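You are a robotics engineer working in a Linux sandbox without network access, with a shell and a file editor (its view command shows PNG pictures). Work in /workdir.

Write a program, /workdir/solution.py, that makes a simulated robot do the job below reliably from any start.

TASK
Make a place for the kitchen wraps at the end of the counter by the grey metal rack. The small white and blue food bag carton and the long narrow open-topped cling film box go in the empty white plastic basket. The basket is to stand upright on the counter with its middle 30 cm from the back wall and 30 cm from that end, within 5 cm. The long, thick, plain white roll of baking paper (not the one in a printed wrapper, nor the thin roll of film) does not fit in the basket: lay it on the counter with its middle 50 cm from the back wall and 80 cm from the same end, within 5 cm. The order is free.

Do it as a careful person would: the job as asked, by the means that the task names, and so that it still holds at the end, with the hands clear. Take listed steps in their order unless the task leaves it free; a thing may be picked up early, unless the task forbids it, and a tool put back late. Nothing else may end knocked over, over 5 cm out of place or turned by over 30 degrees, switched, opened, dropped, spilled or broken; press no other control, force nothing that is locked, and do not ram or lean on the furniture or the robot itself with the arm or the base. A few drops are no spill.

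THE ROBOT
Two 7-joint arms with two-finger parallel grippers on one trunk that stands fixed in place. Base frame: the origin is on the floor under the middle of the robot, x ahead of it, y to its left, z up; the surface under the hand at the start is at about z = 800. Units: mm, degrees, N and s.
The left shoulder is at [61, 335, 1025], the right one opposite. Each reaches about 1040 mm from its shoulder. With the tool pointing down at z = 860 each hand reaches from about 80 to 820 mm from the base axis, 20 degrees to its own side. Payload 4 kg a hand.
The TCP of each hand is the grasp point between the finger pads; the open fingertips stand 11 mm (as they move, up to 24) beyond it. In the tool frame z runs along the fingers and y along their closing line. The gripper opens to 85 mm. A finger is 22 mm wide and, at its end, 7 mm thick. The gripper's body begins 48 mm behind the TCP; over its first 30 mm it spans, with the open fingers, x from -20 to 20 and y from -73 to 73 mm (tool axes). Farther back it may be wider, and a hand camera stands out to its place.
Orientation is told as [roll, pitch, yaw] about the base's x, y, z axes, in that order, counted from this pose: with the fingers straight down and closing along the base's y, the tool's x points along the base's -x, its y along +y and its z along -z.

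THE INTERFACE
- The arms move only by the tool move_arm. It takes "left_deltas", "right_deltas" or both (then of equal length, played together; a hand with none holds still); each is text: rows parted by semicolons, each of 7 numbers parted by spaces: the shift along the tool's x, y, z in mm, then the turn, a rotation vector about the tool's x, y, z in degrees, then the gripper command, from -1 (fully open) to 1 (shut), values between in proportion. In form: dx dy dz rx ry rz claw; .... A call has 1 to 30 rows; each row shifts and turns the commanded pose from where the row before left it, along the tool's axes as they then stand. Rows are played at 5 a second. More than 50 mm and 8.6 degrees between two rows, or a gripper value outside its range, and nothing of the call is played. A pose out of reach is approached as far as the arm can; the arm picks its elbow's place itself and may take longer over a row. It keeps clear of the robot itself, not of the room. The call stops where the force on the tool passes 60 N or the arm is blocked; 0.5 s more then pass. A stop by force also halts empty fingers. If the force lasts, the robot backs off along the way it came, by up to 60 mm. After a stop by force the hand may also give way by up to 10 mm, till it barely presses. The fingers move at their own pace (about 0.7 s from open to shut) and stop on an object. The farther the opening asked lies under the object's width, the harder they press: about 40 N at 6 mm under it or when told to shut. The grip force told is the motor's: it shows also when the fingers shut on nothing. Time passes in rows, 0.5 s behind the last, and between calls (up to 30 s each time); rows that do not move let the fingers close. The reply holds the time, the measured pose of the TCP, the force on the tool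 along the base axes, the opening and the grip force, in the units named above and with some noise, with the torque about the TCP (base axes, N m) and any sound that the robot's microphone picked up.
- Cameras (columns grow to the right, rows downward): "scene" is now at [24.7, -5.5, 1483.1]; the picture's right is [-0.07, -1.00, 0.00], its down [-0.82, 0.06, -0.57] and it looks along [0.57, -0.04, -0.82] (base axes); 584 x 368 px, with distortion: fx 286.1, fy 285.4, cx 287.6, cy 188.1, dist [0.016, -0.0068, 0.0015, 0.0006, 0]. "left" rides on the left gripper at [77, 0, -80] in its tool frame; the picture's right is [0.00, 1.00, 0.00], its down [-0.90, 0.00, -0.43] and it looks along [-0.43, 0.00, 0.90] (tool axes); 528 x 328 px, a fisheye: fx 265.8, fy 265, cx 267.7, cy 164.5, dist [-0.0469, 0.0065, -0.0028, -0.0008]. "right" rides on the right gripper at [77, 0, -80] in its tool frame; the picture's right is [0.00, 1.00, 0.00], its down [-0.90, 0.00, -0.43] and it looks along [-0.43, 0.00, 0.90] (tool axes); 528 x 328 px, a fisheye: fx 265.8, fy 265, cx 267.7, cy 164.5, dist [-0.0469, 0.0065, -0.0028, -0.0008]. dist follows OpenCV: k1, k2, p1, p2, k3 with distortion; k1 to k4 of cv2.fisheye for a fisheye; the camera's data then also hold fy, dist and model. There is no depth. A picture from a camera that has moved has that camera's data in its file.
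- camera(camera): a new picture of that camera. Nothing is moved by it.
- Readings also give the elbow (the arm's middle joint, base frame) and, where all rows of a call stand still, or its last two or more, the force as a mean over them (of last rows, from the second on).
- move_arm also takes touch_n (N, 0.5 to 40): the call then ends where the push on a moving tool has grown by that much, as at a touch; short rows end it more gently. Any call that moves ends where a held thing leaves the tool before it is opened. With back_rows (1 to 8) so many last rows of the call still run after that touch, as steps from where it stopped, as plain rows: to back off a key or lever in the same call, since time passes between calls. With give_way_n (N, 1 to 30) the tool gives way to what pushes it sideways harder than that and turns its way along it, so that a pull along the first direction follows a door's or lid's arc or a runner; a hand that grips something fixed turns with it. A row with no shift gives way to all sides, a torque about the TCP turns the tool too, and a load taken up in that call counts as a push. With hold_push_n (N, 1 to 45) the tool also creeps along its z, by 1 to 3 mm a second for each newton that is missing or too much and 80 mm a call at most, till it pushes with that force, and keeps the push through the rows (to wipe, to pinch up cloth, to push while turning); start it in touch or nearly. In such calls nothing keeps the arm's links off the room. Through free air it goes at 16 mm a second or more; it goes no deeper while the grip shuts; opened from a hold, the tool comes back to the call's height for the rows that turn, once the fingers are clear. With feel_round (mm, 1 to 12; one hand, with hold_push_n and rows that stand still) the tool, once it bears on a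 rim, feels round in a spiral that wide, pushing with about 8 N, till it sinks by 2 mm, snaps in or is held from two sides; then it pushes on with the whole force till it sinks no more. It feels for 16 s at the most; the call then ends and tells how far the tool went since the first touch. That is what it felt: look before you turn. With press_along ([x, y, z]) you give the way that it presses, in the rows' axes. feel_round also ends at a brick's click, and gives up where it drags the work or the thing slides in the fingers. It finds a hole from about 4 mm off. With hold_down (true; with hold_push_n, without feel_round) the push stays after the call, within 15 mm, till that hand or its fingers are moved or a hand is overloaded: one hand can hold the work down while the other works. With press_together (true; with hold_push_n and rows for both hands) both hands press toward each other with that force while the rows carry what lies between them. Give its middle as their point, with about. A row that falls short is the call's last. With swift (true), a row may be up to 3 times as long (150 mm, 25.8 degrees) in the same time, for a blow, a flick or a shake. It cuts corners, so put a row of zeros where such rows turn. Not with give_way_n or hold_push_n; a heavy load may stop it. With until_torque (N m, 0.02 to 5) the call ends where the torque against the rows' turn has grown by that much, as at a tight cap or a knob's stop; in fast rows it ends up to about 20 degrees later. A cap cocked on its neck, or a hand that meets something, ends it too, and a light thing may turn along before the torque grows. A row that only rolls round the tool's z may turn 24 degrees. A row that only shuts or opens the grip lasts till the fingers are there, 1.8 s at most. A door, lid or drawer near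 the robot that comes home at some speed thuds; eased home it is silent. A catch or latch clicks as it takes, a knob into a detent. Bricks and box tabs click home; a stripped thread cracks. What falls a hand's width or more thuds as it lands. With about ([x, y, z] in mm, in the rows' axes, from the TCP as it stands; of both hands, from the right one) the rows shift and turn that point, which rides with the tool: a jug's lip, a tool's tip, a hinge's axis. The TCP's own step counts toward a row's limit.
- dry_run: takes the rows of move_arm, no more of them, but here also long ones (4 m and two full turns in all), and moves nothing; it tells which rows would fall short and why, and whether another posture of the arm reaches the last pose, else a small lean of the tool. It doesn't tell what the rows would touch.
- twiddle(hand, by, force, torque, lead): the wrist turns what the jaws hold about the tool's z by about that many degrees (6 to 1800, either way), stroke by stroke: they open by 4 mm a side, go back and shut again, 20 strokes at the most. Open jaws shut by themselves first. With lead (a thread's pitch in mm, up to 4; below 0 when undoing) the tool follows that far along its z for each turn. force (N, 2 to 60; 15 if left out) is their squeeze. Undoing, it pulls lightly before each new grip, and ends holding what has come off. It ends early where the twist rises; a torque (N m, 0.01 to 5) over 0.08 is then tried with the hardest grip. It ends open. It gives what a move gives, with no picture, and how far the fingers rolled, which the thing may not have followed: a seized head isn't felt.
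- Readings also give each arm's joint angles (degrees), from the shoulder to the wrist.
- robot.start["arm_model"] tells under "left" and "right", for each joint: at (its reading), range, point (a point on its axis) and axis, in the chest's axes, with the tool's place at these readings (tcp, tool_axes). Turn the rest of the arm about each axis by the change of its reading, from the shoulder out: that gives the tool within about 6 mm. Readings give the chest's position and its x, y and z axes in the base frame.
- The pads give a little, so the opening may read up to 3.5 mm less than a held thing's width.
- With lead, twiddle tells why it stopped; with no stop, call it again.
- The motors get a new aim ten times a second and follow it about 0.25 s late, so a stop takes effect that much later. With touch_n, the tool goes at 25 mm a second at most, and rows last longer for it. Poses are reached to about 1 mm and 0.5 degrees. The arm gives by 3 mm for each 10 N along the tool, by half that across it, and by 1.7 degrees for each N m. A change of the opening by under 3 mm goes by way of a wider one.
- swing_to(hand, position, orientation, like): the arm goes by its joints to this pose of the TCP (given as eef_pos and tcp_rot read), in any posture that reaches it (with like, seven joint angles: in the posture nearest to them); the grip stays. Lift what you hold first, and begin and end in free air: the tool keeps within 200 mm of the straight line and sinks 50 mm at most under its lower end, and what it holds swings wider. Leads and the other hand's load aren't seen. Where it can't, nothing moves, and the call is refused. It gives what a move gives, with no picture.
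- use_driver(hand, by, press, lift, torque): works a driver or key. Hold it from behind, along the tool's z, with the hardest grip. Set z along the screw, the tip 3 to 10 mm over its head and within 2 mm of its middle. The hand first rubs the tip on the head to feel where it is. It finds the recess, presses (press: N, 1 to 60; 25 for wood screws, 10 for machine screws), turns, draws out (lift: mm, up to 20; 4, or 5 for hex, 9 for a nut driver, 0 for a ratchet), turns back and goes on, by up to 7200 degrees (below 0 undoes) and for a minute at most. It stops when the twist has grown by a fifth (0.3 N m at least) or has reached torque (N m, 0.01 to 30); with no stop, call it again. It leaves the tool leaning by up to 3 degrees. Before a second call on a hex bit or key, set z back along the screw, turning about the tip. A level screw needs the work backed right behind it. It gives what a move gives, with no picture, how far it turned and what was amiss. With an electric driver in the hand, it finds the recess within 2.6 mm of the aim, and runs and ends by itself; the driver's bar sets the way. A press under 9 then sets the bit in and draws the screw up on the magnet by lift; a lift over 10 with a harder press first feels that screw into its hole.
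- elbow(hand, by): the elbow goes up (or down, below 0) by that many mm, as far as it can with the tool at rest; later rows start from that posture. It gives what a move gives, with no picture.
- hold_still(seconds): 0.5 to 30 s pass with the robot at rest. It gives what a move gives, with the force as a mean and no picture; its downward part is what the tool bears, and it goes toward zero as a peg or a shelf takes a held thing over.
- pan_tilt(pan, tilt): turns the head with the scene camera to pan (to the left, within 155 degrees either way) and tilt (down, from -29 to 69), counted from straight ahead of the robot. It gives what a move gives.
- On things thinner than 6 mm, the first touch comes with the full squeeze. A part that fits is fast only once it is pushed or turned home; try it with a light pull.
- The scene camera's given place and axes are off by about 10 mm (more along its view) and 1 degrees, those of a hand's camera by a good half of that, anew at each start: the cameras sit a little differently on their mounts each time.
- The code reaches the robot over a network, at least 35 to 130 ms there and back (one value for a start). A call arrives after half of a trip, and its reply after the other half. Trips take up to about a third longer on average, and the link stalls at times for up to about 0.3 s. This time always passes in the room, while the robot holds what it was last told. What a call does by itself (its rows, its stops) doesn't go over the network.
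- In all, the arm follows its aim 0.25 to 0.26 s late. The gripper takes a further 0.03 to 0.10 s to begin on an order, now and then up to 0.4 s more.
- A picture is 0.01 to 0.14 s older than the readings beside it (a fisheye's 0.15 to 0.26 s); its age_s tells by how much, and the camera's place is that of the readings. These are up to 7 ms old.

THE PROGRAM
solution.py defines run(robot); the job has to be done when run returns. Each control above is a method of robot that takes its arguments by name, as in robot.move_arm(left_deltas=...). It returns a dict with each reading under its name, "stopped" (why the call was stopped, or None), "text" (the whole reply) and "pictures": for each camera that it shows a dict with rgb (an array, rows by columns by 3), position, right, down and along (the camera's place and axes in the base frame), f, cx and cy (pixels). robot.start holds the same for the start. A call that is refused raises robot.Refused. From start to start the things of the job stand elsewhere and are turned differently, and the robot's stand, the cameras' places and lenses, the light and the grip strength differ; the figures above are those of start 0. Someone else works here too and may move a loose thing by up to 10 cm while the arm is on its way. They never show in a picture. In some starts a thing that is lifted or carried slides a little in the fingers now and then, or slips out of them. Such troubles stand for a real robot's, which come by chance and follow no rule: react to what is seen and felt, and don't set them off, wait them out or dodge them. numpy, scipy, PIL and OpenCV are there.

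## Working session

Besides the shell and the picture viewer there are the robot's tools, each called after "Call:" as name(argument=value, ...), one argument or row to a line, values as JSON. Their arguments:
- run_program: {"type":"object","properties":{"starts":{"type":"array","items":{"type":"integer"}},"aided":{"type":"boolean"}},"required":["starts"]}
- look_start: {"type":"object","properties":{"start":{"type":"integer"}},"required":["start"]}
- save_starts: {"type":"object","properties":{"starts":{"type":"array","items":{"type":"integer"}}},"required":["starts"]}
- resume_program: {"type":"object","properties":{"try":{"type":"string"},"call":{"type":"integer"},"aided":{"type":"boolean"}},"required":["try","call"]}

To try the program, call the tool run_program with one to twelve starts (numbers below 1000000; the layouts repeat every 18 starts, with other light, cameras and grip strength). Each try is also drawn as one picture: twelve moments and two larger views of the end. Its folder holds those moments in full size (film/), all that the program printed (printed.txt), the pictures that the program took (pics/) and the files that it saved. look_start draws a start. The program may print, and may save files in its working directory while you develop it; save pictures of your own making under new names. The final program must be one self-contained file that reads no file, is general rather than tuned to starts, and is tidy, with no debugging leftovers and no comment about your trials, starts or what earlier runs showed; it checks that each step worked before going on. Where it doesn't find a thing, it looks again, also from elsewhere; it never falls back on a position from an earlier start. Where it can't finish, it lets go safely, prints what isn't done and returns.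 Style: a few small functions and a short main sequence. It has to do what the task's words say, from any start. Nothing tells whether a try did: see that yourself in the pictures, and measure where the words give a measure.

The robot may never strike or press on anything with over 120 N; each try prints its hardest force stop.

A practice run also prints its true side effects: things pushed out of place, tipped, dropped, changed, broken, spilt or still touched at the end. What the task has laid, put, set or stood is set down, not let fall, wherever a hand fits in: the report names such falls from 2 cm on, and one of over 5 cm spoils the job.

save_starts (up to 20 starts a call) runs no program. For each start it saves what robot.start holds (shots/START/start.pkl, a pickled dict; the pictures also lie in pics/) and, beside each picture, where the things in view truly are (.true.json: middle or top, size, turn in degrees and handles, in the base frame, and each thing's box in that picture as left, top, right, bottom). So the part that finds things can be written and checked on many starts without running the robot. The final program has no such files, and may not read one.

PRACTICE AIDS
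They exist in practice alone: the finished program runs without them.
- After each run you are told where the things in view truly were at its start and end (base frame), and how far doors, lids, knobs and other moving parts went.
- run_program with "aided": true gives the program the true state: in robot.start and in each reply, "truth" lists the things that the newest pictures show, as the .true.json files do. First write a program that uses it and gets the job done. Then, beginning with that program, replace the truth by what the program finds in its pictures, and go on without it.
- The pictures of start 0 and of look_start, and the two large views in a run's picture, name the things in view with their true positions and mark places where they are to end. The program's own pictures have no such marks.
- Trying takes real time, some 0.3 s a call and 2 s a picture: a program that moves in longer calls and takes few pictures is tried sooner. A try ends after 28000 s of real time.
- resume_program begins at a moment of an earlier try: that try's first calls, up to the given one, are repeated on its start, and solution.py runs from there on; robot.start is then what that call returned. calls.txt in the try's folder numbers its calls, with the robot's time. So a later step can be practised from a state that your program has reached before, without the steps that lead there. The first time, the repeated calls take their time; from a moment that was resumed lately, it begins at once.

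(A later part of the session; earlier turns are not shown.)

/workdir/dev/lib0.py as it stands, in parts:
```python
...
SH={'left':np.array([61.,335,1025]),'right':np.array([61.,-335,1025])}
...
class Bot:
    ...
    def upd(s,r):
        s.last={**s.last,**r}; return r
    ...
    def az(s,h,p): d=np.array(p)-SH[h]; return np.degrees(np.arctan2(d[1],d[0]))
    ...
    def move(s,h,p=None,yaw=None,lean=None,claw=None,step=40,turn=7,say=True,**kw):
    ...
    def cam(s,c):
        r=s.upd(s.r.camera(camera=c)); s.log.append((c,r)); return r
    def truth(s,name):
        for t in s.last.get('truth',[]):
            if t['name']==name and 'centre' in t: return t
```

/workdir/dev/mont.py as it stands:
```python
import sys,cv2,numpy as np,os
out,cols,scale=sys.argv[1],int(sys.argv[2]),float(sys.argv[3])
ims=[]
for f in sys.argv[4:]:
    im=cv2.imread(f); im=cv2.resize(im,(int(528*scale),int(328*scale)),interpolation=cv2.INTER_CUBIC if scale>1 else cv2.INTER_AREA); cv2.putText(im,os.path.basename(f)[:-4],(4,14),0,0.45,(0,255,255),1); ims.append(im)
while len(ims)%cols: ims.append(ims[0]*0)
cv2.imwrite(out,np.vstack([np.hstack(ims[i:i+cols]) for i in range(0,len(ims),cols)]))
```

```bash
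cd /workdir/runs/004_start0; sed -E 's/ q \[[^]]*\] el \[[^]]*\]//' printed.txt | grep -v '^right_\|^chest\|^left_e\|^left_j\|^head' | cut -c1-230 | head -75; cd pics;  python3 /workdir/dev/mont.py /workdir/dev/a.png 3 0.9 $(ls *.png | tail -n +4)
```

```text
move right [ 300. -560. 1150.] 180 [0. 0.] err [ 0.8 -0.3 -1.5] rot [-0.2, -0.1, 179.9] F [1.3, -0.5, 0.0] T [0.03, 0.01, -0.04] op 85.1 0.1 t 5.8 None
move left [ 441.  444. 1000.] 199 [0. 0.] err [ 0.6  0.1 -1.2] rot [0.2, -0.3, -161.1] F [0.6, 0.1, 0.4] T [0.0, 0.01, 0.02] op 85.1 0.0 t 12.2 None
  weigh [0.2, -0.3, 0.2] [0.03, 0.0, 0.02] 85.1
move left [441. 444. 832.] 199 [-0. -0.] err [-1.3 -0.4 -0.8] rot [0.1, -0.3, -161.3] F [0.4, -0.3, 0.2] T [0.0, 0.01, -0.01] op 85.1 0.0 t 16.0 None
move left [440. 444. 831.] 199 [-0. -0.] err [-0.2 -0.1  0.4] rot [0.1, -0.2, -161.3] F [-0.5, 0.3, -0.7] T [0.11, -0.13, 0.06] op 48.1 39.4 t 17.7 None
  weigh [0.1, -0.3, 0.2] [0.15, -0.26, -0.04] 48.1
  TRUE cling film box ([441.0, 444.0, 824.0], 19.0, 0, [800.0, 848.0])
move left [441. 444. 980.] 199 [ 0. -0.] err [-0.4  1.8  2.3] rot [0.1, -0.3, -161.3] F [-0.5, 0.1, -2.6] T [-0.01, 0.01, -0.01] op 48.1 38.9 t 21.4 None
  weigh [0.3, 0.2, -1.7] [0.0, -0.04, -0.01] 48.1
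  TRUE cling film box ([442.0, 446.0, 975.0], 19.0, 0, [950.0, 999.0])
move left [448. -70. 980.] 180 [-0. -0.] err [ 3.8 -0.1 -2.4] rot [0.1, 0.0, -179.8] F [1.1, -0.3, -2.5] T [-0.01, 0.04, 0.0] op 48.1 39.6 t 26.7 None
  TRUE cling film box ([453.0, -70.0, 970.0], 0.0, 0, [946.0, 994.0])
move left [448. -70. 860.] 180 [ 0. -0.] err [-1.4 -1.6  2.2] rot [0.2, 0.1, -179.8] F [0.1, -0.8, -0.8] T [0.01, -0.01, 0.01] op 48.1 39.2 t 28.2 None
move left [448. -70. 825.] 180 [ 0. -0.] err [ 0.5 -0.2 14.3] rot [0.1, 0.1, -179.9] F [0.6, 0.4, 1.7] T [0.06, 0.52, -0.08] op 48.1 39.6 t 30.0 stopped in row 1 (left hand): the force on the tool changed by as much as was asked; 
time_s: 30.0
left_tcp_rot: [0.1, 0.1, -179.9]
left_contact_force: [0.6, 0.4, 1.7]
left_ft_torque: [0.06, 0.52, -0.08]
left_opening: 48.1
left_grasp_force: 39.6
left joints allow a turn about the tool's z of: [260.0, -170.0]
stopped in row 1 (left hand): the force on the tool changed by as much as was asked; the commanded pose now lies on the row's line, as far along as the tool got
  TRUE cling film box ([450.0, -70.0, 832.0], 0.0, 0, [808.0, 856.0])
  TRUE white basket ([450.0, -108.0, 857.0], 0.0, 0, [800.0, 915.0])
move left [448. -70. 839.] 180 [ 0. -0.] err [-0.1 -0.2 -1.1] rot [0.1, 0.0, -179.9] F [0.5, 0.3, -0.2] T [-0.04, 0.04, 0.0] op 61.6 0.0 t 31.1 None
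  weigh [-0.1, -0.7, -0.4] [-0.02, 0.02, 0.04] 61.6
  TRUE cling film box ([450.0, -70.0, 832.0], 0.0, 0, [808.0, 856.0])
  TRUE white basket ([450.0, -108.0, 857.0], 0.0, 0, [800.0, 915.0])
move left [ 448.  -70. 1000.] 180 [ 0. -0.] err [0.7 1.  1. ] rot [0.1, 0.1, -179.9] F [-0.7, -0.5, -0.2] T [0.01, 0.03, 0.05] op 61.0 0.0 t 34.9 None
  TRUE cling film box ([450.0, -70.0, 832.0], 0.0, 0, [808.0, 856.0])
  TRUE white basket ([450.0, -108.0, 857.0], 0.0, 0, [800.0, 915.0])
move left [ 300.  600. 1150.] 180 [ 0. -0.] err [ 1.1 -0.1 -1.6] rot [0.2, 0.1, -179.9] F [0.4, -0.8, 0.2] T [-0.02, -0.01, 0.01] op 61.0 0.1 t 39.3 None
move right [ 759.  -47. 1000.] 269 [ 0. 25.] err [-25.9 -25.8   7.2] rot [-2.2, 23.5, -96.4] F [0.1, 0.0, 0.6] T [0.03, 0.01, -0.02] op 85.1 0.1 t 44.3 None
  weigh [-0.6, 0.1, -0.1] [-0.01, -0.01, -0.01] 85.1
move right [759. -47. 836.] 264 [ 0. 24.] err [ 1.8  0.7 -0.4] rot [-2.2, 23.5, -96.3] F [-0.4, -0.5, -0.5] T [-0.02, -0.01, -0.04] op 85.1 0.0 t 48.1 None
move right [761. -46. 836.] 264 [ 0. 24.] err [ 0.4 -0.8  3.4] rot [-1.8, 23.5, -96.0] F [-0.7, -1.1, 4.1] T [-0.02, -0.04, -0.06] op 50.8 31.7 t 50.0 None
  weigh [-0.9, -0.7, 4.6] [-0.07, -0.07, -0.04] 48.9
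  TRUE food bag carton ([762.0, -45.0, 826.0], 89.0, 0, [800.0, 853.0])
move right [740. -47. 990.] 264 [ 0. 24.] err [-3.4  0.9 -4.4] rot [-2.1, 23.6, -96.1] F [0.1, 0.4, 0.0] T [0.03, -0.01, 0.01] op 46.7 32.9 t 53.8 None
  weigh [0.0, -0.4, 0.7] [0.0, 0.01, -0.01] 46.7
  TRUE food bag carton ([737.0, -45.0, 973.0], 89.0, 0, [946.0, 1000.0])
move right [ 448. -143.  990.] 180 [25.  0.] err [ 2.8 -1.1  1.3] rot [-0.1, 24.9, -179.9] F [0.5, 0.5, 0.4] T [0.0, 0.02, -0.02] op 46.7 32.3 t 59.6 None
  TRUE food bag carton ([453.0, -144.0, 978.0], 4.0, 2, [949.0, 1008.0])
move right [ 448. -143.  870.] 180 [25.  0.] err [-0.4 -1.4  0.1] rot [-0.1, 24.9, -179.9] F [-0.6, -1.1, -0.7] T [0.03, 0.01, 0.02] op 46.7 32.3 t 61.0 None
move right [ 448. -143.  825.] 180 [25.  0.] err [-0.9  0.7 18.8] rot [-0.2, 24.9, -179.9] F [0.2, 0.9, -0.4] T [0.01, 0.06, 0.03] op 45.2 33.1 t 63.2 stopped in row 2 (right hand): the force on the tool changed by as much as was 
  TRUE food bag carton ([449.0, -143.0, 831.0], 2.0, 0, [804.0, 857.0])
  TRUE cling film box ([450.0, -70.0, 832.0], 0.0, 0, [808.0, 856.0])
  TRUE white basket ([450.0, -108.0, 857.0], 0.0, 0, [800.0, 915.0])
move right [ 447. -142.  844.] 180 [25.  0.] err [-0.2 -0.5 -0.1] rot [-0.2, 24.9, -179.9] F [-0.4, -1.0, -1.1] T [0.0, 0.0, -0.02] op 74.4 0.1 t 64.4 None
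  weigh [-0.1, -1.5, -0.8] [0.0, -0.02, 0.01] 74.4
  TRUE food bag carton ([448.0, -142.0, 830.0], 2.0, 0, [804.0, 857.0])
  TRUE cling film box ([450.0, -70.0, 832.0], 0.0, 0, [808.0, 856.0])
  TRUE white basket ([450.0, -107.0, 857.0], 0.0, 0, [800.0, 915.0])
move right [ 448. -143. 1000.] 180 [25.  0.] err [-0.7 -1.1  0.6] rot [-0.3, 25.0, -179.9] F [0.8, 0.0, 0.1] T [0.0, 0.0, 0.0] op 74.8 0.1 t 68.2 None
  TRUE food bag carton ([448.0, -142.0, 830.0], 2.0, 0, [804.0, 857.0])
  TRUE cling film box ([450.0, -70.0, 832.0], 0.0, 0, [808.0, 856.0])
  TRUE white basket ([450.0, -107.0, 857.0], 0.0, 0, [800.0, 915.0])
move right [ 448. -108. 1150.] 180 [25.  0.] err [ 2.7  1.6 -4.4] rot [-0.2, 24.9, -179.8] F [0.2, 0.7, -0.4] T [-0.03, 0.04, -0.01] op 74.8 0.1 t 69.6 None
move right [ 448. -236.  960.] 180 [0. 0.] err [-1.5  0.6  2.3] rot [0.1, -0.2, 179.6] F [0.6, -0.5, -0.5] T [0.01, -0.01, 0.01] op 55.5 0.0 t 71.7 None
move right [ 448. -236.  900.] 180 [-0. -0.] err [ 0.2 -0.4 -1.7] rot [0.2, -0.2, 179.7] F [0.1, -1.1, -0.5] T [0.0, -0.01, 0.01] op 55.5 0.0 t 74.8 None
move right [ 448. -236.  898.] 180 [-0. -0.] err [-0.1  0.9  2. ] rot [-2.0, -0.1, 179.9] F [-0.1, 0.8, 3.6] T [1.17, -0.05, 0.06] op 22.6 37.6 t 76.0 None
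  weigh [-0.3, 0.7, 2.6] [1.18, -0.02, 0.11] 22.6
  TRUE white basket ([450.0, -110.0, 858.0], 0.0, 1, [800.0, 917.0])
move right [ 448. -236.  920.] 180 [-0.  2.] err [-0.7  1.7  0.7] rot [-2.1, 0.0, 179.8] F [0.2, 2.0, 2.8] T [1.23, -0.08, 0.06] op 21.6 35.3 t 79.3 None
  weigh [-0.5, 2.4, 2.1] [1.22, -0.04, 0.04] 21.6
  TRUE white basket ([450.0, -113.0, 868.0], 0.0, 6, [796.0, 939.0])
move right [ 448. -236.  960.] 180 [0. 2.] err [ 1.8 -0.2 -1.6] rot [0.8, -0.2, 179.7] F [0.9, -0.6, -4.0] T [-0.37, 0.14, -0.02] op 19.6 33.3 t 82.8 None
  weigh [-0.6, -0.4, -3.3] [-0.24, -0.17, 0.12] 19.1
  TRUE white basket ([452.0, -128.0, 885.0], 0.0, 17, [790.0, 980.0])
move right [ 448. -236. 1000.] 180 [-0.  0.] err [-1.4  0.6 -0.7] rot [0.4, -0.1, 179.7] F [0.7, -0.7, -5.1] T [-0.54, 0.01, 0.0] op 18.8 34.4 t 86.7 None
  weigh [-1.0, -0.2, -4.8] [-0.56, -0.01, 0.03] 18.8
  TRUE white basket ([449.0, -131.0, 922.0], 0.0, 19, [823.0, 1021.0])
move right [ 700. -528. 1000.] 180 [-0. -0.] err [ 0.6 -0.3 -0.5] rot [0.3, 0.1, 179.4] F [0.3, -0.4, -4.3] T [-0.53, 0.02, 0.01] op 18.8 34.0 t 93.6 None
  weigh [1.2, -1.2, -5.1] [-0.55, 0.02, -0.01] 18.8
  TRUE white basket ([703.0, -424.0, 923.0], 0.0, 20, [821.0, 1024.0])
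```

View /workdir/dev/a.png

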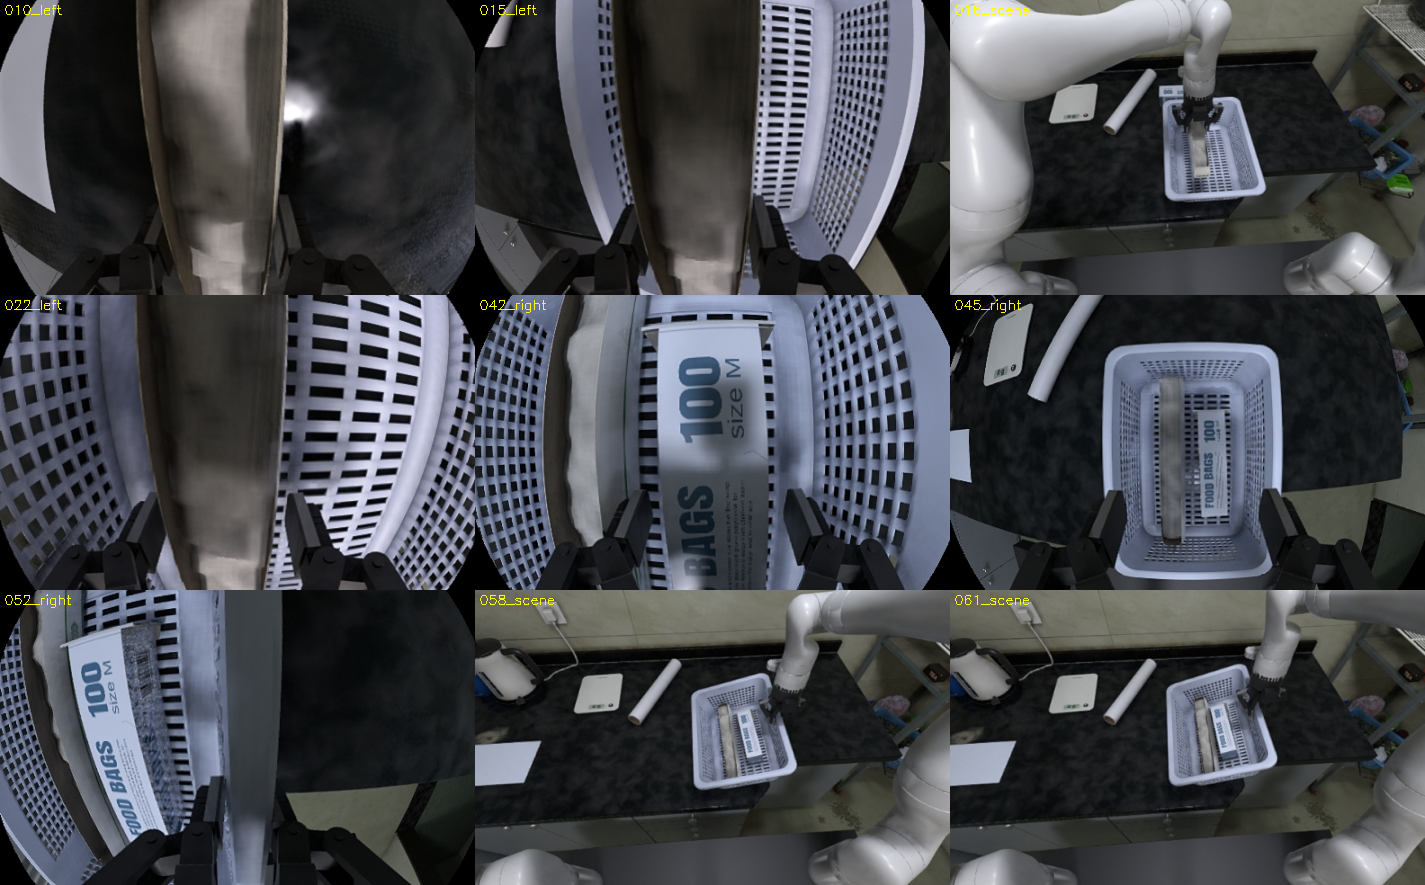

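```bash
cd /workdir; cat >> dev/lib0.py <<'E'
def weigh(b,h,s=1.5):
    r=b.upd(b.r.hold_still(seconds=s)); print('  weigh',r[h+'_contact_force'],r[h+'_ft_torque'],r[h+'_opening'],r[h+'_grasp_force'])
def tr(b,*names):
    for n in names: t=b.truth(n); print('  TRUE',n,t and (t['centre'],t['yaw'],t['tilt'],t['foot_top_z']))
def grip(b,h,w):
    b.claw[h]=1-2*w/85; r=b.upd(b.r.move_arm(**{h+'_deltas':'0 0 0 0 0 0 %.4f'%b.claw[h]})); print('  grip',w,r[h+'_opening'],r[h+'_grasp_force'],r[h+'_contact_force'],r[h+'_ft_torque'],r['time_s']); return r
C,K,B,R='cling film box','food bag carton','white basket','unwrapped baking paper roll'
E
cat dev/lib0.py > solution.py; cat >> solution.py <<'E'
def run(robot):
    b=Bot(robot); T={t['name']:t for t in robot.start['truth'] if 'centre' in t}
    b.move('left',[300,600,1150],180,say=False)
    h='right'; k=T[K]; x,y,_=k['centre']; yaw=180+(k['yaw']+90)%180-90; a=np.radians(yaw); lean=-20*np.array([np.cos(a),np.sin(a)])
    b.move(h,[500,-200,1100],180,say=False)
    b.move(h,[x,y,980],yaw,lean,say=False); b.move(h,[x,y,836],say=False); b.move(h,[x,y,836],yaw,lean)
    for w in [70,66,65,64.5,64,63.5,63,62.5,62,61.5,61,60.5,60,59.5,59,58,57,63,62]:
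        grip(b,h,w); weigh(b,h)
    tr(b,K); grip(b,h,85); b.move(h,[x,y,1000],say=False)
    x,y,_=T[B]['centre']; a=np.radians(T[B]['yaw']); n=np.array([-np.sin(a),np.cos(a)]); n*=np.sign(n@(SH[h][:2]-[x,y]))
    p=np.array([x,y])+n*124; yaw=T[B]['yaw']; yaw=b.az(h,[x,y,0])+90+(yaw-b.az(h,[x,y,0])-90)%180
    b.move(h,[*(p+n*25),975],yaw,-18*n,claw=-0.2,say=False); b.move(h,[*p,898],touch_n=5); tr(b,B); grip(b,h,0); tr(b,B)
    b.move(h,[*p,910],yaw,-18*n,step=10); weigh(b,h,4); tr(b,B)
    b.move(h,[*p,950],yaw,-18*n,step=10); weigh(b,h,4); tr(b,B)
    b.move(h,[*p,890],yaw,-18*n,touch_n=4); tr(b,B); grip(b,h,50); tr(b,B); b.move(h,[*(p+n*25),975],say=False); tr(b,B)
    b.move(h,[300,-560,1150],180,(0,0),say=False)
    h='left'; k=T[R]; x,y,_=k['centre']; yaw=180+(k['yaw']+90)%180-90; a=np.radians(yaw); lean=-20*np.array([np.cos(a),np.sin(a)])
    b.move(h,[500,200,1100],180,say=False)
    b.move(h,[x,y,980],yaw,lean,say=False); b.move(h,[x,y,832],say=False); b.move(h,[x,y,832],yaw,lean)
    for w in [52,51,50,49,47,45,0]: grip(b,h,w)
    b.move(h,[x,y,900],step=10); weigh(b,h,4); tr(b,R)
    b.move(h,[x,y,820],touch_n=3); tr(b,R); grip(b,h,56); tr(b,R); grip(b,h,80); tr(b,R); b.move(h,[x,y,950],say=False); tr(b,R); weigh(b,h,10); tr(b,R)
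E
```

```text
(no output)
```

Call:
run_program(
  starts=[4,14],
  aided=true,
)

```text
start 4: the program ran to its end; ended at 148 s after 74 calls; force stops 0; side effects: none; picture: runs/005_start4/film.png
truly, at the start (base frame, mm): food bag carton middle [655.0, -42.0, 826.0], turned -12.0 degrees; white basket top [359.0, 50.0, 804.0], turned -90.0 degrees; cling film box middle [381.0, 515.0, 824.0], turned 26.0 degrees; white basket middle [359.0, 50.0, 857.0], turned -90.0 degrees; counter end top [680.0, -400.0, 800.0], turned -90.0 degrees; unwrapped baking paper roll middle [624.0, 285.0, 825.0], turned 0.0 degrees; black counter top [610.0, 490.0, 800.0], turned -90.0 degrees; dark tea box middle [678.0, -868.0, 905.0], turned -86.0 degrees
truly, at the end (base frame, mm): food bag carton middle [655.0, -43.0, 826.0], turned -12.0 degrees; white basket top [360.0, 50.0, 804.0], turned -90.0 degrees; cling film box middle [381.0, 515.0, 824.0], turned 26.0 degrees; white basket middle [360.0, 50.0, 857.0], turned -90.0 degrees; counter end top [680.0, -400.0, 800.0], turned -90.0 degrees; unwrapped baking paper roll middle [624.0, 285.0, 825.0], turned 0.0 degrees; black counter top [610.0, 490.0, 800.0], turned -90.0 degrees; kitchen scale middle [719.0, 450.0, 809.0], turned -87.0 degrees; top drawer middle [562.0, 95.0, 675.0], slid to 0.0 (shut 0.0, open 595.0)
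truly, parts that move: carton flap turns from 0 (shut) to 170 (open) degrees: 0 at the start, 0 to 0 on the way, 0 at the end; top drawer slides from 0 (shut) to 595 (open) mm: 0 at the start, 0 to 0 on the way, 0 at the end; second drawer slides from 0 (shut) to 595 (open) mm: 0 at the start, 0 to 0 on the way, 0 at the end
1405.7] F [-0.2, -0.1, -0.6] T [-0.05, -0.1, 0.01] op 18.9 14.8 t 100.5 stopped in row 2 (right hand): the force on the tool changed by as much as was asked; the commanded pose now lies on the row's line, as far along as the tool got
  TRUE white basket ([360.0, 50.0, 858.0], -90.0, 0, [800.0, 916.0])
  grip 50 50.4 0.1 [-0.1, -0.2, 0.3] [0.01, -0.03, 0.04] 101.6
  TRUE white basket ([360.0, 50.0, 857.0], -90.0, 0, [800.0, 915.0])
  TRUE white basket ([360.0, 50.0, 857.0], -90.0, 0, [800.0, 915.0])
move left [624. 285. 832.] 180 [20. -0.] err [ 0.2  0.3 -0.1] rot [0.0, 19.7, -180.0] q [18.5, 38.1, 19.8, 102.0, -26.6, 23.9, 18.0] el [307.9, 254.1, 1353.2] F [0.0, 0.0, 0.1] T [0.02, -0.01, 0.02] op 84.9 0.0 t 115.2 None
  grip 52 52.5 0.1 [-0.5, 0.5, 0.0] [0.0, 0.03, -0.01] 116.3
  grip 51 51.7 0.0 [-0.2, 0.4, 0.0] [0.01, 0.02, 0.01] 118.3
  grip 50 50.7 0.2 [0.8, -0.8, -0.1] [0.01, 0.02, -0.01] 119.6
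  grip 49 50.7 5.9 [0.0, -1.3, -0.9] [-0.02, -0.01, 0.03] 120.6
  grip 47 50.7 11.0 [-0.4, -0.6, 0.0] [-0.01, 0.05, 0.03] 121.3
  grip 45 50.7 16.0 [0.1, 0.2, 1.1] [0.04, 0.14, -0.01] 122.6
  grip 0 50.7 21.5 [0.1, 0.0, 0.0] [-0.03, 0.03, 0.07] 123.8
move left [624. 285. 900.] 180 [20. -0.] err [-0.9  0.   0.2] rot [0.1, 19.7, 180.0] q [23.3, 32.1, 26.8, 98.5, -23.6, 34.4, 15.0] el [269.8, 245.8, 1381.3] F [0.1, -0.3, -2.7] T [0.05, -0.01, -0.01] op 50.7 20.5 t 125.8 None
  weigh [0.1, 0.4, -3.6] [0.03, -0.02, 0.0] 50.7 20.3
  TRUE unwrapped baking paper roll ([623.0, 285.0, 895.0], 0.0, 0, [869.0, 920.0])
move left [624. 285. 820.] 180 [20. -0.] err [ 0.  -0.3 10.8] rot [0.1, 19.7, -180.0] q [18.9, 38.2, 20.4, 102.1, -27.8, 23.9, 19.0] el [307.2, 248.9, 1353.5] F [0.9, -0.2, -2.5] T [-0.03, 0.1, -0.01] op 50.7 20.7 t 134.1 stopped in row 3 (left hand): the force on the tool changed by as much as was asked; the commanded pose now lies on the row's line, as far along as the tool got
  TRUE unwrapped baking paper roll ([624.0, 285.0, 826.0], 0.0, 0, [800.0, 851.0])
  grip 56 56.7 0.0 [0.0, 0.6, 0.2] [0.01, 0.0, -0.03] 135.2
  TRUE unwrapped baking paper roll ([624.0, 285.0, 825.0], 0.0, 0, [800.0, 851.0])
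  grip 80 80.7 0.1 [0.1, -0.1, 0.3] [-0.03, 0.02, 0.02] 136.2
  TRUE unwrapped baking paper roll ([624.0, 285.0, 825.0], 0.0, 0, [800.0, 851.0])
  TRUE unwrapped baking paper roll ([624.0, 285.0, 825.0], 0.0, 0, [800.0, 851.0])
  weigh [0.0, 0.0, 0.1] [-0.01, 0.02, 0.02] 80.7 0.2
  TRUE unwrapped baking paper roll ([624.0, 285.0, 825.0], 0.0, 0, [800.0, 851.0])

start 14: the program ran to its end; ended at 158 s after 74 calls; force stops 0; side effects: none; picture: runs/005_start14/film.png
truly, at the start (base frame, mm): food bag carton middle [807.0, -18.0, 826.0], turned 25.0 degrees; white basket top [500.0, -34.0, 804.0], turned -90.0 degrees; cling film box middle [556.0, 412.0, 824.0], turned -130.0 degrees; white basket middle [500.0, -34.0, 857.0], turned -90.0 degrees; counter end top [730.0, -400.0, 800.0], turned -90.0 degrees; unwrapped baking paper roll middle [765.0, 201.0, 825.0], turned 0.0 degrees; black counter top [660.0, 490.0, 800.0], turned -90.0 degrees
truly, at the end (base frame, mm): food bag carton middle [808.0, -19.0, 826.0], turned 25.0 degrees; white basket top [501.0, -35.0, 804.0], turned -90.0 degrees; cling film box middle [556.0, 412.0, 824.0], turned -130.0 degrees; white basket middle [501.0, -35.0, 857.0], turned -90.0 degrees; counter end top [730.0, -400.0, 800.0], turned -90.0 degrees; unwrapped baking paper roll middle [765.0, 201.0, 825.0], turned 0.0 degrees; black counter top [660.0, 490.0, 800.0], turned -90.0 degrees; kitchen scale middle [860.0, 366.0, 809.0], turned -87.0 degrees; top drawer middle [612.0, 95.0, 675.0], slid to 0.0 (shut 0.0, open 595.0)
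truly, parts that move: kitchen scale tare button slides from 0 (shut) to 2 (open) mm: -0 at the start, -0 to -0 on the way, -0 at the end; second drawer slides from 0 (shut) to 595 (open) mm: 0 at the start, 0 to 0 on the way, 0 at the end; top drawer slides from 0 (shut) to 595 (open) mm: 0 at the start, 0 to 0 on the way, 0 at the end
0.4, -0.3, -0.6] T [-0.02, -0.02, -0.04] op 19.6 33.1 t 107.7 stopped in row 2 (right hand): the force on the tool changed by as much as was asked; the commanded pose now lies on the row's line, as far along as the tool got
  TRUE white basket ([501.0, -35.0, 857.0], -90.0, 0, [800.0, 915.0])
  grip 50 50.4 0.0 [-0.4, 0.6, -0.1] [0.01, -0.01, -0.05] 109.0
  TRUE white basket ([501.0, -35.0, 857.0], -90.0, 0, [800.0, 915.0])
  TRUE white basket ([501.0, -35.0, 857.0], -90.0, 0, [800.0, 915.0])
move left [765. 201. 832.] 180 [20. -0.] err [0.9 0.1 0.3] rot [0.1, 20.0, -179.9] q [5.5, 54.6, -14.2, 65.0, 22.9, 43.4, -26.2] el [399.7, 302.0, 1271.0] F [0.4, 0.5, -1.0] T [0.01, -0.01, 0.0] op 85.2 0.0 t 123.1 None
  grip 52 52.5 0.1 [0.0, 0.1, 0.0] [-0.02, -0.03, 0.04] 124.3
  grip 51 51.2 0.1 [-0.3, -0.6, -0.3] [0.03, -0.01, 0.02] 125.7
  grip 50 50.8 1.3 [0.6, 0.3, 0.7] [0.01, -0.03, -0.01] 127.8
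  grip 49 50.8 6.8 [-0.4, -0.6, 2.2] [0.0, -0.02, 0.02] 128.6
  grip 47 50.8 15.2 [-1.7, -0.8, 1.5] [-0.01, -0.06, -0.01] 129.7
  grip 45 50.8 23.0 [-0.1, 0.3, 1.3] [-0.02, -0.19, -0.05] 131.3
  grip 0 50.8 37.9 [-0.7, 0.2, 3.4] [-0.02, -0.27, 0.18] 132.6
move left [765. 201. 900.] 180 [20. -0.] err [-0.1 -0.5 -1. ] rot [0.0, 19.9, -180.0] q [5.2, 50.4, -15.5, 60.8, 21.0, 51.7, -23.7] el [383.1, 304.0, 1295.5] F [-0.4, 0.2, -2.5] T [0.0, -0.01, 0.01] op 50.8 38.0 t 134.7 None
  weigh [0.4, 0.0, -3.0] [-0.01, -0.01, -0.02] 50.8 37.5
  TRUE unwrapped baking paper roll ([765.0, 201.0, 892.0], 0.0, 0, [866.0, 919.0])
move left [765. 201. 820.] 180 [20.  0.] err [ 1.1  0.3 12. ] rot [0.0, 20.1, -180.0] q [5.9, 54.5, -13.3, 65.0, 22.0, 43.2, -25.6] el [400.9, 302.2, 1270.9] F [-0.9, 0.3, -1.6] T [0.0, -0.2, 0.07] op 50.8 38.1 t 143.1 stopped in row 2 (left hand): the force on the tool changed by as much as was asked; the commanded pose now lies on the row's line, as far along as the tool got
  TRUE unwrapped baking paper roll ([766.0, 201.0, 826.0], 0.0, 0, [800.0, 851.0])
  grip 56 56.4 0.1 [0.4, 0.2, -0.3] [-0.03, -0.04, 0.01] 144.2
  TRUE unwrapped baking paper roll ([765.0, 201.0, 825.0], 0.0, 0, [800.0, 851.0])
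  grip 80 80.5 0.1 [-0.3, 0.3, -0.1] [0.01, 0.02, 0.0] 146.2
  TRUE unwrapped baking paper roll ([765.0, 201.0, 825.0], 0.0, 0, [800.0, 851.0])
  TRUE unwrapped baking paper roll ([765.0, 201.0, 825.0], 0.0, 0, [800.0, 851.0])
  weigh [0.2, -0.4, 0.6] [0.05, 0.01, -0.03] 80.5 0.1
  TRUE unwrapped baking paper roll ([765.0, 201.0, 825.0], 0.0, 0, [800.0, 851.0])
```

```bash
cd /workdir; for d in $(ls -d runs/* | tail -2); do sed -E 's/ q \[[^]]*\] el \[[^]]*\]//' $d/printed.txt | cut -c1-200 | awk '/^  grip/{if(NR<40){printf "%s %s %s %s",$1,$2,$3,$4; next}} /^  weigh/{if(NR<40){print " ->",$(NF-1),$NF; next}} {print}'; done
```

```text
move right [807. -18. 836.] 205 [18.  8.] err [-0.3 -1.1 -2.3] rot [0.1, 19.8, -155.0] F [0.1, 0.6, -1.4] T [-0.02, 0.03, 0.03] op 85.3 0.0 t 17.6 None
grip 70 70.4 0.1 -> 70.4 0.2
grip 66 66.3 0.1 -> 66.3 0.0
grip 65 65.1 0.0 -> 65.1 0.0
grip 64.5 65.1 0.0 -> 65.1 0.0
grip 64 63.9 0.1 -> 63.9 0.1
grip 63.5 63.9 0.1 -> 63.9 0.1
grip 63 63.6 1.3 -> 63.6 1.7
grip 62.5 63.6 1.2 -> 63.6 1.5
grip 62 62.0 0.0 -> 62.0 0.1
grip 61.5 62.0 0.0 -> 62.0 0.0
grip 61 62.0 0.1 -> 62.0 0.0
grip 60.5 60.5 0.3 -> 60.5 0.1
grip 60 60.5 0.4 -> 60.5 0.4
grip 59.5 60.5 2.0 -> 60.5 2.4
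grip 59 60.5 3.0 -> 60.5 3.3
grip 58 60.0 6.2 -> 60.0 5.8
grip 57 60.0 9.5 -> 60.0 9.3
grip 63 63.2 0.1 -> 63.2 0.1
grip 62 62.6 0.1 -> 62.6 0.0
  TRUE food bag carton ([808.0, -19.0, 826.0], 25.0, 0, [800.0, 853.0])
  grip 85 85.0 0.1 [-0.1, 0.0, -0.7] [0.0, -0.01, 0.03] 80.0
move right [376. -34. 898.] 270 [18.  0.] err [0.7 0.3 0.3] rot [17.9, 0.1, -90.2] F [0.3, -0.3, 0.2] T [0.03, -0.01, 0.0] op 51.3 0.0 t 89.8 None
  TRUE white basket ([500.0, -34.0, 857.0], -90.0, 0, [800.0, 915.0])
  grip 0 19.6 32.8 [0.9, 0.1, -0.7] [0.03, -0.47, -0.01] 91.8
  TRUE white basket ([501.0, -34.0, 859.0], -90.0, 1, [800.0, 917.0])
move right [376. -34. 910.] 270 [18.  0.] err [-0.1  0.4 -1.4] rot [17.3, -0.4, -89.9] F [-0.7, -0.1, -2.8] T [-0.01, 0.2, -0.02] op 19.6 32.6 t 93.6 None
  weigh [0.0, 0.2, -1.9] [0.03, 0.21, 0.05] 19.6 32.7
  TRUE white basket ([499.0, -35.0, 865.0], -90.0, 2, [801.0, 929.0])
move right [376. -34. 950.] 270 [18.  0.] err [ 0.5 -0.9  0.2] rot [17.9, 0.4, -90.0] F [1.0, 0.2, -2.6] T [0.02, 0.27, -0.01] op 19.6 32.4 t 99.9 None
  weigh [0.5, -0.2, -1.8] [-0.01, 0.24, 0.01] 19.6 32.8
  TRUE white basket ([500.0, -35.0, 908.0], -90.0, 2, [846.0, 970.0])
move right [376. -34. 890.] 270 [18.  0.] err [0.5 0.2 6.6] rot [19.0, 0.1, -90.2] F [-0.4, -0.3, -0.6] T [-0.02, -0.02, -0.04] op 19.6 33.1 t 107.7 stopped in row 2 (right hand): the force on the too
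  TRUE white basket ([501.0, -35.0, 857.0], -90.0, 0, [800.0, 915.0])
  grip 50 50.4 0.0 [-0.4, 0.6, -0.1] [0.01, -0.01, -0.05] 109.0
  TRUE white basket ([501.0, -35.0, 857.0], -90.0, 0, [800.0, 915.0])
  TRUE white basket ([501.0, -35.0, 857.0], -90.0, 0, [800.0, 915.0])
move left [765. 201. 832.] 180 [20. -0.] err [0.9 0.1 0.3] rot [0.1, 20.0, -179.9] F [0.4, 0.5, -1.0] T [0.01, -0.01, 0.0] op 85.2 0.0 t 123.1 None
  grip 52 52.5 0.1 [0.0, 0.1, 0.0] [-0.02, -0.03, 0.04] 124.3
  grip 51 51.2 0.1 [-0.3, -0.6, -0.3] [0.03, -0.01, 0.02] 125.7
  grip 50 50.8 1.3 [0.6, 0.3, 0.7] [0.01, -0.03, -0.01] 127.8
  grip 49 50.8 6.8 [-0.4, -0.6, 2.2] [0.0, -0.02, 0.02] 128.6
  grip 47 50.8 15.2 [-1.7, -0.8, 1.5] [-0.01, -0.06, -0.01] 129.7
  grip 45 50.8 23.0 [-0.1, 0.3, 1.3] [-0.02, -0.19, -0.05] 131.3
  grip 0 50.8 37.9 [-0.7, 0.2, 3.4] [-0.02, -0.27, 0.18] 132.6
move left [765. 201. 900.] 180 [20. -0.] err [-0.1 -0.5 -1. ] rot [0.0, 19.9, -180.0] F [-0.4, 0.2, -2.5] T [0.0, -0.01, 0.01] op 50.8 38.0 t 134.7 None
  weigh [0.4, 0.0, -3.0] [-0.01, -0.01, -0.02] 50.8 37.5
  TRUE unwrapped baking paper roll ([765.0, 201.0, 892.0], 0.0, 0, [866.0, 919.0])
move left [765. 201. 820.] 180 [20.  0.] err [ 1.1  0.3 12. ] rot [0.0, 20.1, -180.0] F [-0.9, 0.3, -1.6] T [0.0, -0.2, 0.07] op 50.8 38.1 t 143.1 stopped in row 2 (left hand): the force on the tool c
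  TRUE unwrapped baking paper roll ([766.0, 201.0, 826.0], 0.0, 0, [800.0, 851.0])
  grip 56 56.4 0.1 [0.4, 0.2, -0.3] [-0.03, -0.04, 0.01] 144.2
  TRUE unwrapped baking paper roll ([765.0, 201.0, 825.0], 0.0, 0, [800.0, 851.0])
  grip 80 80.5 0.1 [-0.3, 0.3, -0.1] [0.01, 0.02, 0.0] 146.2
  TRUE unwrapped baking paper roll ([765.0, 201.0, 825.0], 0.0, 0, [800.0, 851.0])
  TRUE unwrapped baking paper roll ([765.0, 201.0, 825.0], 0.0, 0, [800.0, 851.0])
  weigh [0.2, -0.4, 0.6] [0.05, 0.01, -0.03] 80.5 0.1
  TRUE unwrapped baking paper roll ([765.0, 201.0, 825.0], 0.0, 0, [800.0, 851.0])
move right [655. -42. 836.] 168 [20. -4.] err [-1.2 -1.2 -1.5] rot [0.1, 19.7, 168.1] F [-0.4, -0.7, 0.2] T [-0.04, -0.01, 0.02] op 85.2 0.0 t 15.9 None
grip 70 70.3 0.1 -> 70.3 0.1
grip 66 66.4 0.0 -> 66.4 0.0
grip 65 65.5 0.1 -> 65.5 0.1
grip 64.5 65.1 0.1 -> 65.1 0.0
grip 64 65.1 0.1 -> 65.1 0.1
grip 63.5 63.9 0.1 -> 63.9 0.0
grip 63 63.9 0.5 -> 63.9 0.2
grip 62.5 63.7 2.1 -> 63.7 2.1
grip 62 63.7 3.2 -> 63.7 3.2
grip 61.5 63.7 3.1 -> 63.7 3.5
grip 61 62.8 5.9 -> 62.8 5.5
grip 60.5 62.8 5.2 -> 62.8 5.4
grip 60 62.8 7.7 -> 62.8 7.5
grip 59.5 62.8 7.5 -> 62.8 7.5
grip 59 62.3 9.9 -> 62.3 9.1
grip 58 62.3 12.4 -> 62.3 12.0
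grip 57 62.3 11.1 -> 62.3 11.7
grip 63 63.7 1.3 -> 63.7 1.7
grip 62 63.7 3.5 -> 63.7 3.8
  TRUE food bag carton ([655.0, -43.0, 826.0], -12.0, 0, [800.0, 853.0])
  grip 85 85.3 0.2 [0.8, -1.6, 0.0] [0.0, -0.01, 0.01] 75.9
move right [235.  50. 898.] 270 [18. -0.] err [-0.2 -0.4 -0.2] rot [17.9, -0.2, -90.1] F [-1.0, -0.5, -0.3] T [0.01, -0.02, 0.03] op 51.3 0.0 t 84.8 None
  TRUE white basket ([359.0, 50.0, 857.0], -90.0, 0, [800.0, 915.0])
  grip 0 18.2 17.0 [1.5, -0.7, -0.3] [0.01, -0.09, 0.01] 85.9
  TRUE white basket ([360.0, 50.0, 858.0], -90.0, 0, [800.0, 916.0])
move right [235.  50. 910.] 270 [18.  0.] err [0.5 0.8 0.6] rot [17.7, -0.1, -90.0] F [0.2, 0.9, -1.0] T [-0.07, 0.18, 0.01] op 18.7 15.3 t 86.9 None
  weigh [-0.6, -0.2, -1.7] [-0.01, 0.13, 0.06] 18.7 15.0
  TRUE white basket ([357.0, 51.0, 863.0], -90.0, 3, [798.0, 929.0])
move right [235.  50. 950.] 270 [18.  0.] err [ 0.  -0.2  0.6] rot [18.1, 0.2, -90.0] F [0.6, 0.7, -1.6] T [-0.01, 0.29, 0.0] op 18.1 18.1 t 92.8 None
  weigh [-0.8, 0.1, -2.6] [0.02, 0.23, 0.02] 18.1 17.5
  TRUE white basket ([354.0, 50.0, 899.0], -90.0, 5, [828.0, 969.0])
move right [235.  50. 890.] 270 [18.  0.] err [1.  0.3 7.6] rot [19.0, 0.2, -90.1] F [-0.2, -0.1, -0.6] T [-0.05, -0.1, 0.01] op 18.9 14.8 t 100.5 stopped in row 2 (right hand): the force on the tool 
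  TRUE white basket ([360.0, 50.0, 858.0], -90.0, 0, [800.0, 916.0])
  grip 50 50.4 0.1 [-0.1, -0.2, 0.3] [0.01, -0.03, 0.04] 101.6
  TRUE white basket ([360.0, 50.0, 857.0], -90.0, 0, [800.0, 915.0])
  TRUE white basket ([360.0, 50.0, 857.0], -90.0, 0, [800.0, 915.0])
move left [624. 285. 832.] 180 [20. -0.] err [ 0.2  0.3 -0.1] rot [0.0, 19.7, -180.0] F [0.0, 0.0, 0.1] T [0.02, -0.01, 0.02] op 84.9 0.0 t 115.2 None
  grip 52 52.5 0.1 [-0.5, 0.5, 0.0] [0.0, 0.03, -0.01] 116.3
  grip 51 51.7 0.0 [-0.2, 0.4, 0.0] [0.01, 0.02, 0.01] 118.3
  grip 50 50.7 0.2 [0.8, -0.8, -0.1] [0.01, 0.02, -0.01] 119.6
  grip 49 50.7 5.9 [0.0, -1.3, -0.9] [-0.02, -0.01, 0.03] 120.6
  grip 47 50.7 11.0 [-0.4, -0.6, 0.0] [-0.01, 0.05, 0.03] 121.3
  grip 45 50.7 16.0 [0.1, 0.2, 1.1] [0.04, 0.14, -0.01] 122.6
  grip 0 50.7 21.5 [0.1, 0.0, 0.0] [-0.03, 0.03, 0.07] 123.8
move left [624. 285. 900.] 180 [20. -0.] err [-0.9  0.   0.2] rot [0.1, 19.7, 180.0] F [0.1, -0.3, -2.7] T [0.05, -0.01, -0.01] op 50.7 20.5 t 125.8 None
  weigh [0.1, 0.4, -3.6] [0.03, -0.02, 0.0] 50.7 20.3
  TRUE unwrapped baking paper roll ([623.0, 285.0, 895.0], 0.0, 0, [869.0, 920.0])
move left [624. 285. 820.] 180 [20. -0.] err [ 0.  -0.3 10.8] rot [0.1, 19.7, -180.0] F [0.9, -0.2, -2.5] T [-0.03, 0.1, -0.01] op 50.7 20.7 t 134.1 stopped in row 3 (left hand): the force on the tool
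  TRUE unwrapped baking paper roll ([624.0, 285.0, 826.0], 0.0, 0, [800.0, 851.0])
  grip 56 56.7 0.0 [0.0, 0.6, 0.2] [0.01, 0.0, -0.03] 135.2
  TRUE unwrapped baking paper roll ([624.0, 285.0, 825.0], 0.0, 0, [800.0, 851.0])
  grip 80 80.7 0.1 [0.1, -0.1, 0.3] [-0.03, 0.02, 0.02] 136.2
  TRUE unwrapped baking paper roll ([624.0, 285.0, 825.0], 0.0, 0, [800.0, 851.0])
  TRUE unwrapped baking paper roll ([624.0, 285.0, 825.0], 0.0, 0, [800.0, 851.0])
  weigh [0.0, 0.0, 0.1] [-0.01, 0.02, 0.02] 80.7 0.2
  TRUE unwrapped baking paper roll ([624.0, 285.0, 825.0], 0.0, 0, [800.0, 851.0])
```

```bash
cd /workdir; cat > dev/vis.py <<'E'
import numpy as np,cv2,json,pickle
def project(cam,P):
    P=np.asarray(P,float); A=np.array([cam['right'],cam['down'],cam['along']]); q=(P-np.array(cam['position']))@A.T
    d=cam['dist']; x,y,z=q[...,0],q[...,1],q[...,2]
    if cam['model']=='fisheye':
        r=np.hypot(x,y)+1e-9; t=np.arctan2(r,z); t2=t*t; s=t*(1+t2*(d[0]+t2*(d[1]+t2*(d[2]+t2*d[3]))))/r; u,v=x*s,y*s
    else:
        x,y=x/z,y/z; r2=x*x+y*y; s=1+r2*(d[0]+r2*(d[1]+r2*d[4])); u=x*s+2*d[2]*x*y+d[3]*(r2+2*x*x); v=y*s+d[2]*(r2+2*y*y)+2*d[3]*x*y
    return np.stack([cam['f']*u+cam['cx'],cam['fy']*v+cam['cy']],-1)
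def load(png):
    c=json.load(open(png[:-4]+'.json')); c['rgb']=cv2.imread(png)[:,:,::-1].copy(); return c
def ortho(cam,z,x0,x1,y0,y1,res=2):
    X,Y=np.meshgrid(np.arange(x1,x0,-res),np.arange(y1,y0,-res),indexing='ij'); uv=project(cam,np.stack([X,Y,X*0+z],-1)).astype(np.float32)
    return cv2.remap(cam['rgb'],uv[...,0],uv[...,1],cv2.INTER_LINEAR)
E
cat > dev/t1.py <<'E'
from vis import *
ims=[]
for f in ['006_scene','012_right','015_right']:
    c=load(f'../runs/003_start0/pics/{f}.png'); im=ortho(c,800,100,1150,-850,100,2); im=(255*(im/255.)**0.55).astype(np.uint8)[:,:,::-1].copy()
    for x in range(200,1101,100):
        cv2.putText(im,str(x),(0,(1150-x)//2),0,0.35,(0,255,255))
        for y in range(-800,101,100): cv2.circle(im,((100-y)//2,(1150-x)//2),1,(0,0,255),-1); cv2.putText(im,str(y),((100-y)//2-12,10),0,0.35,(0,255,255))
    ims.append(im)
cv2.imwrite('a.png',np.hstack(ims))
E
cd dev; python3 t1.py
```

```text
(no output)
```

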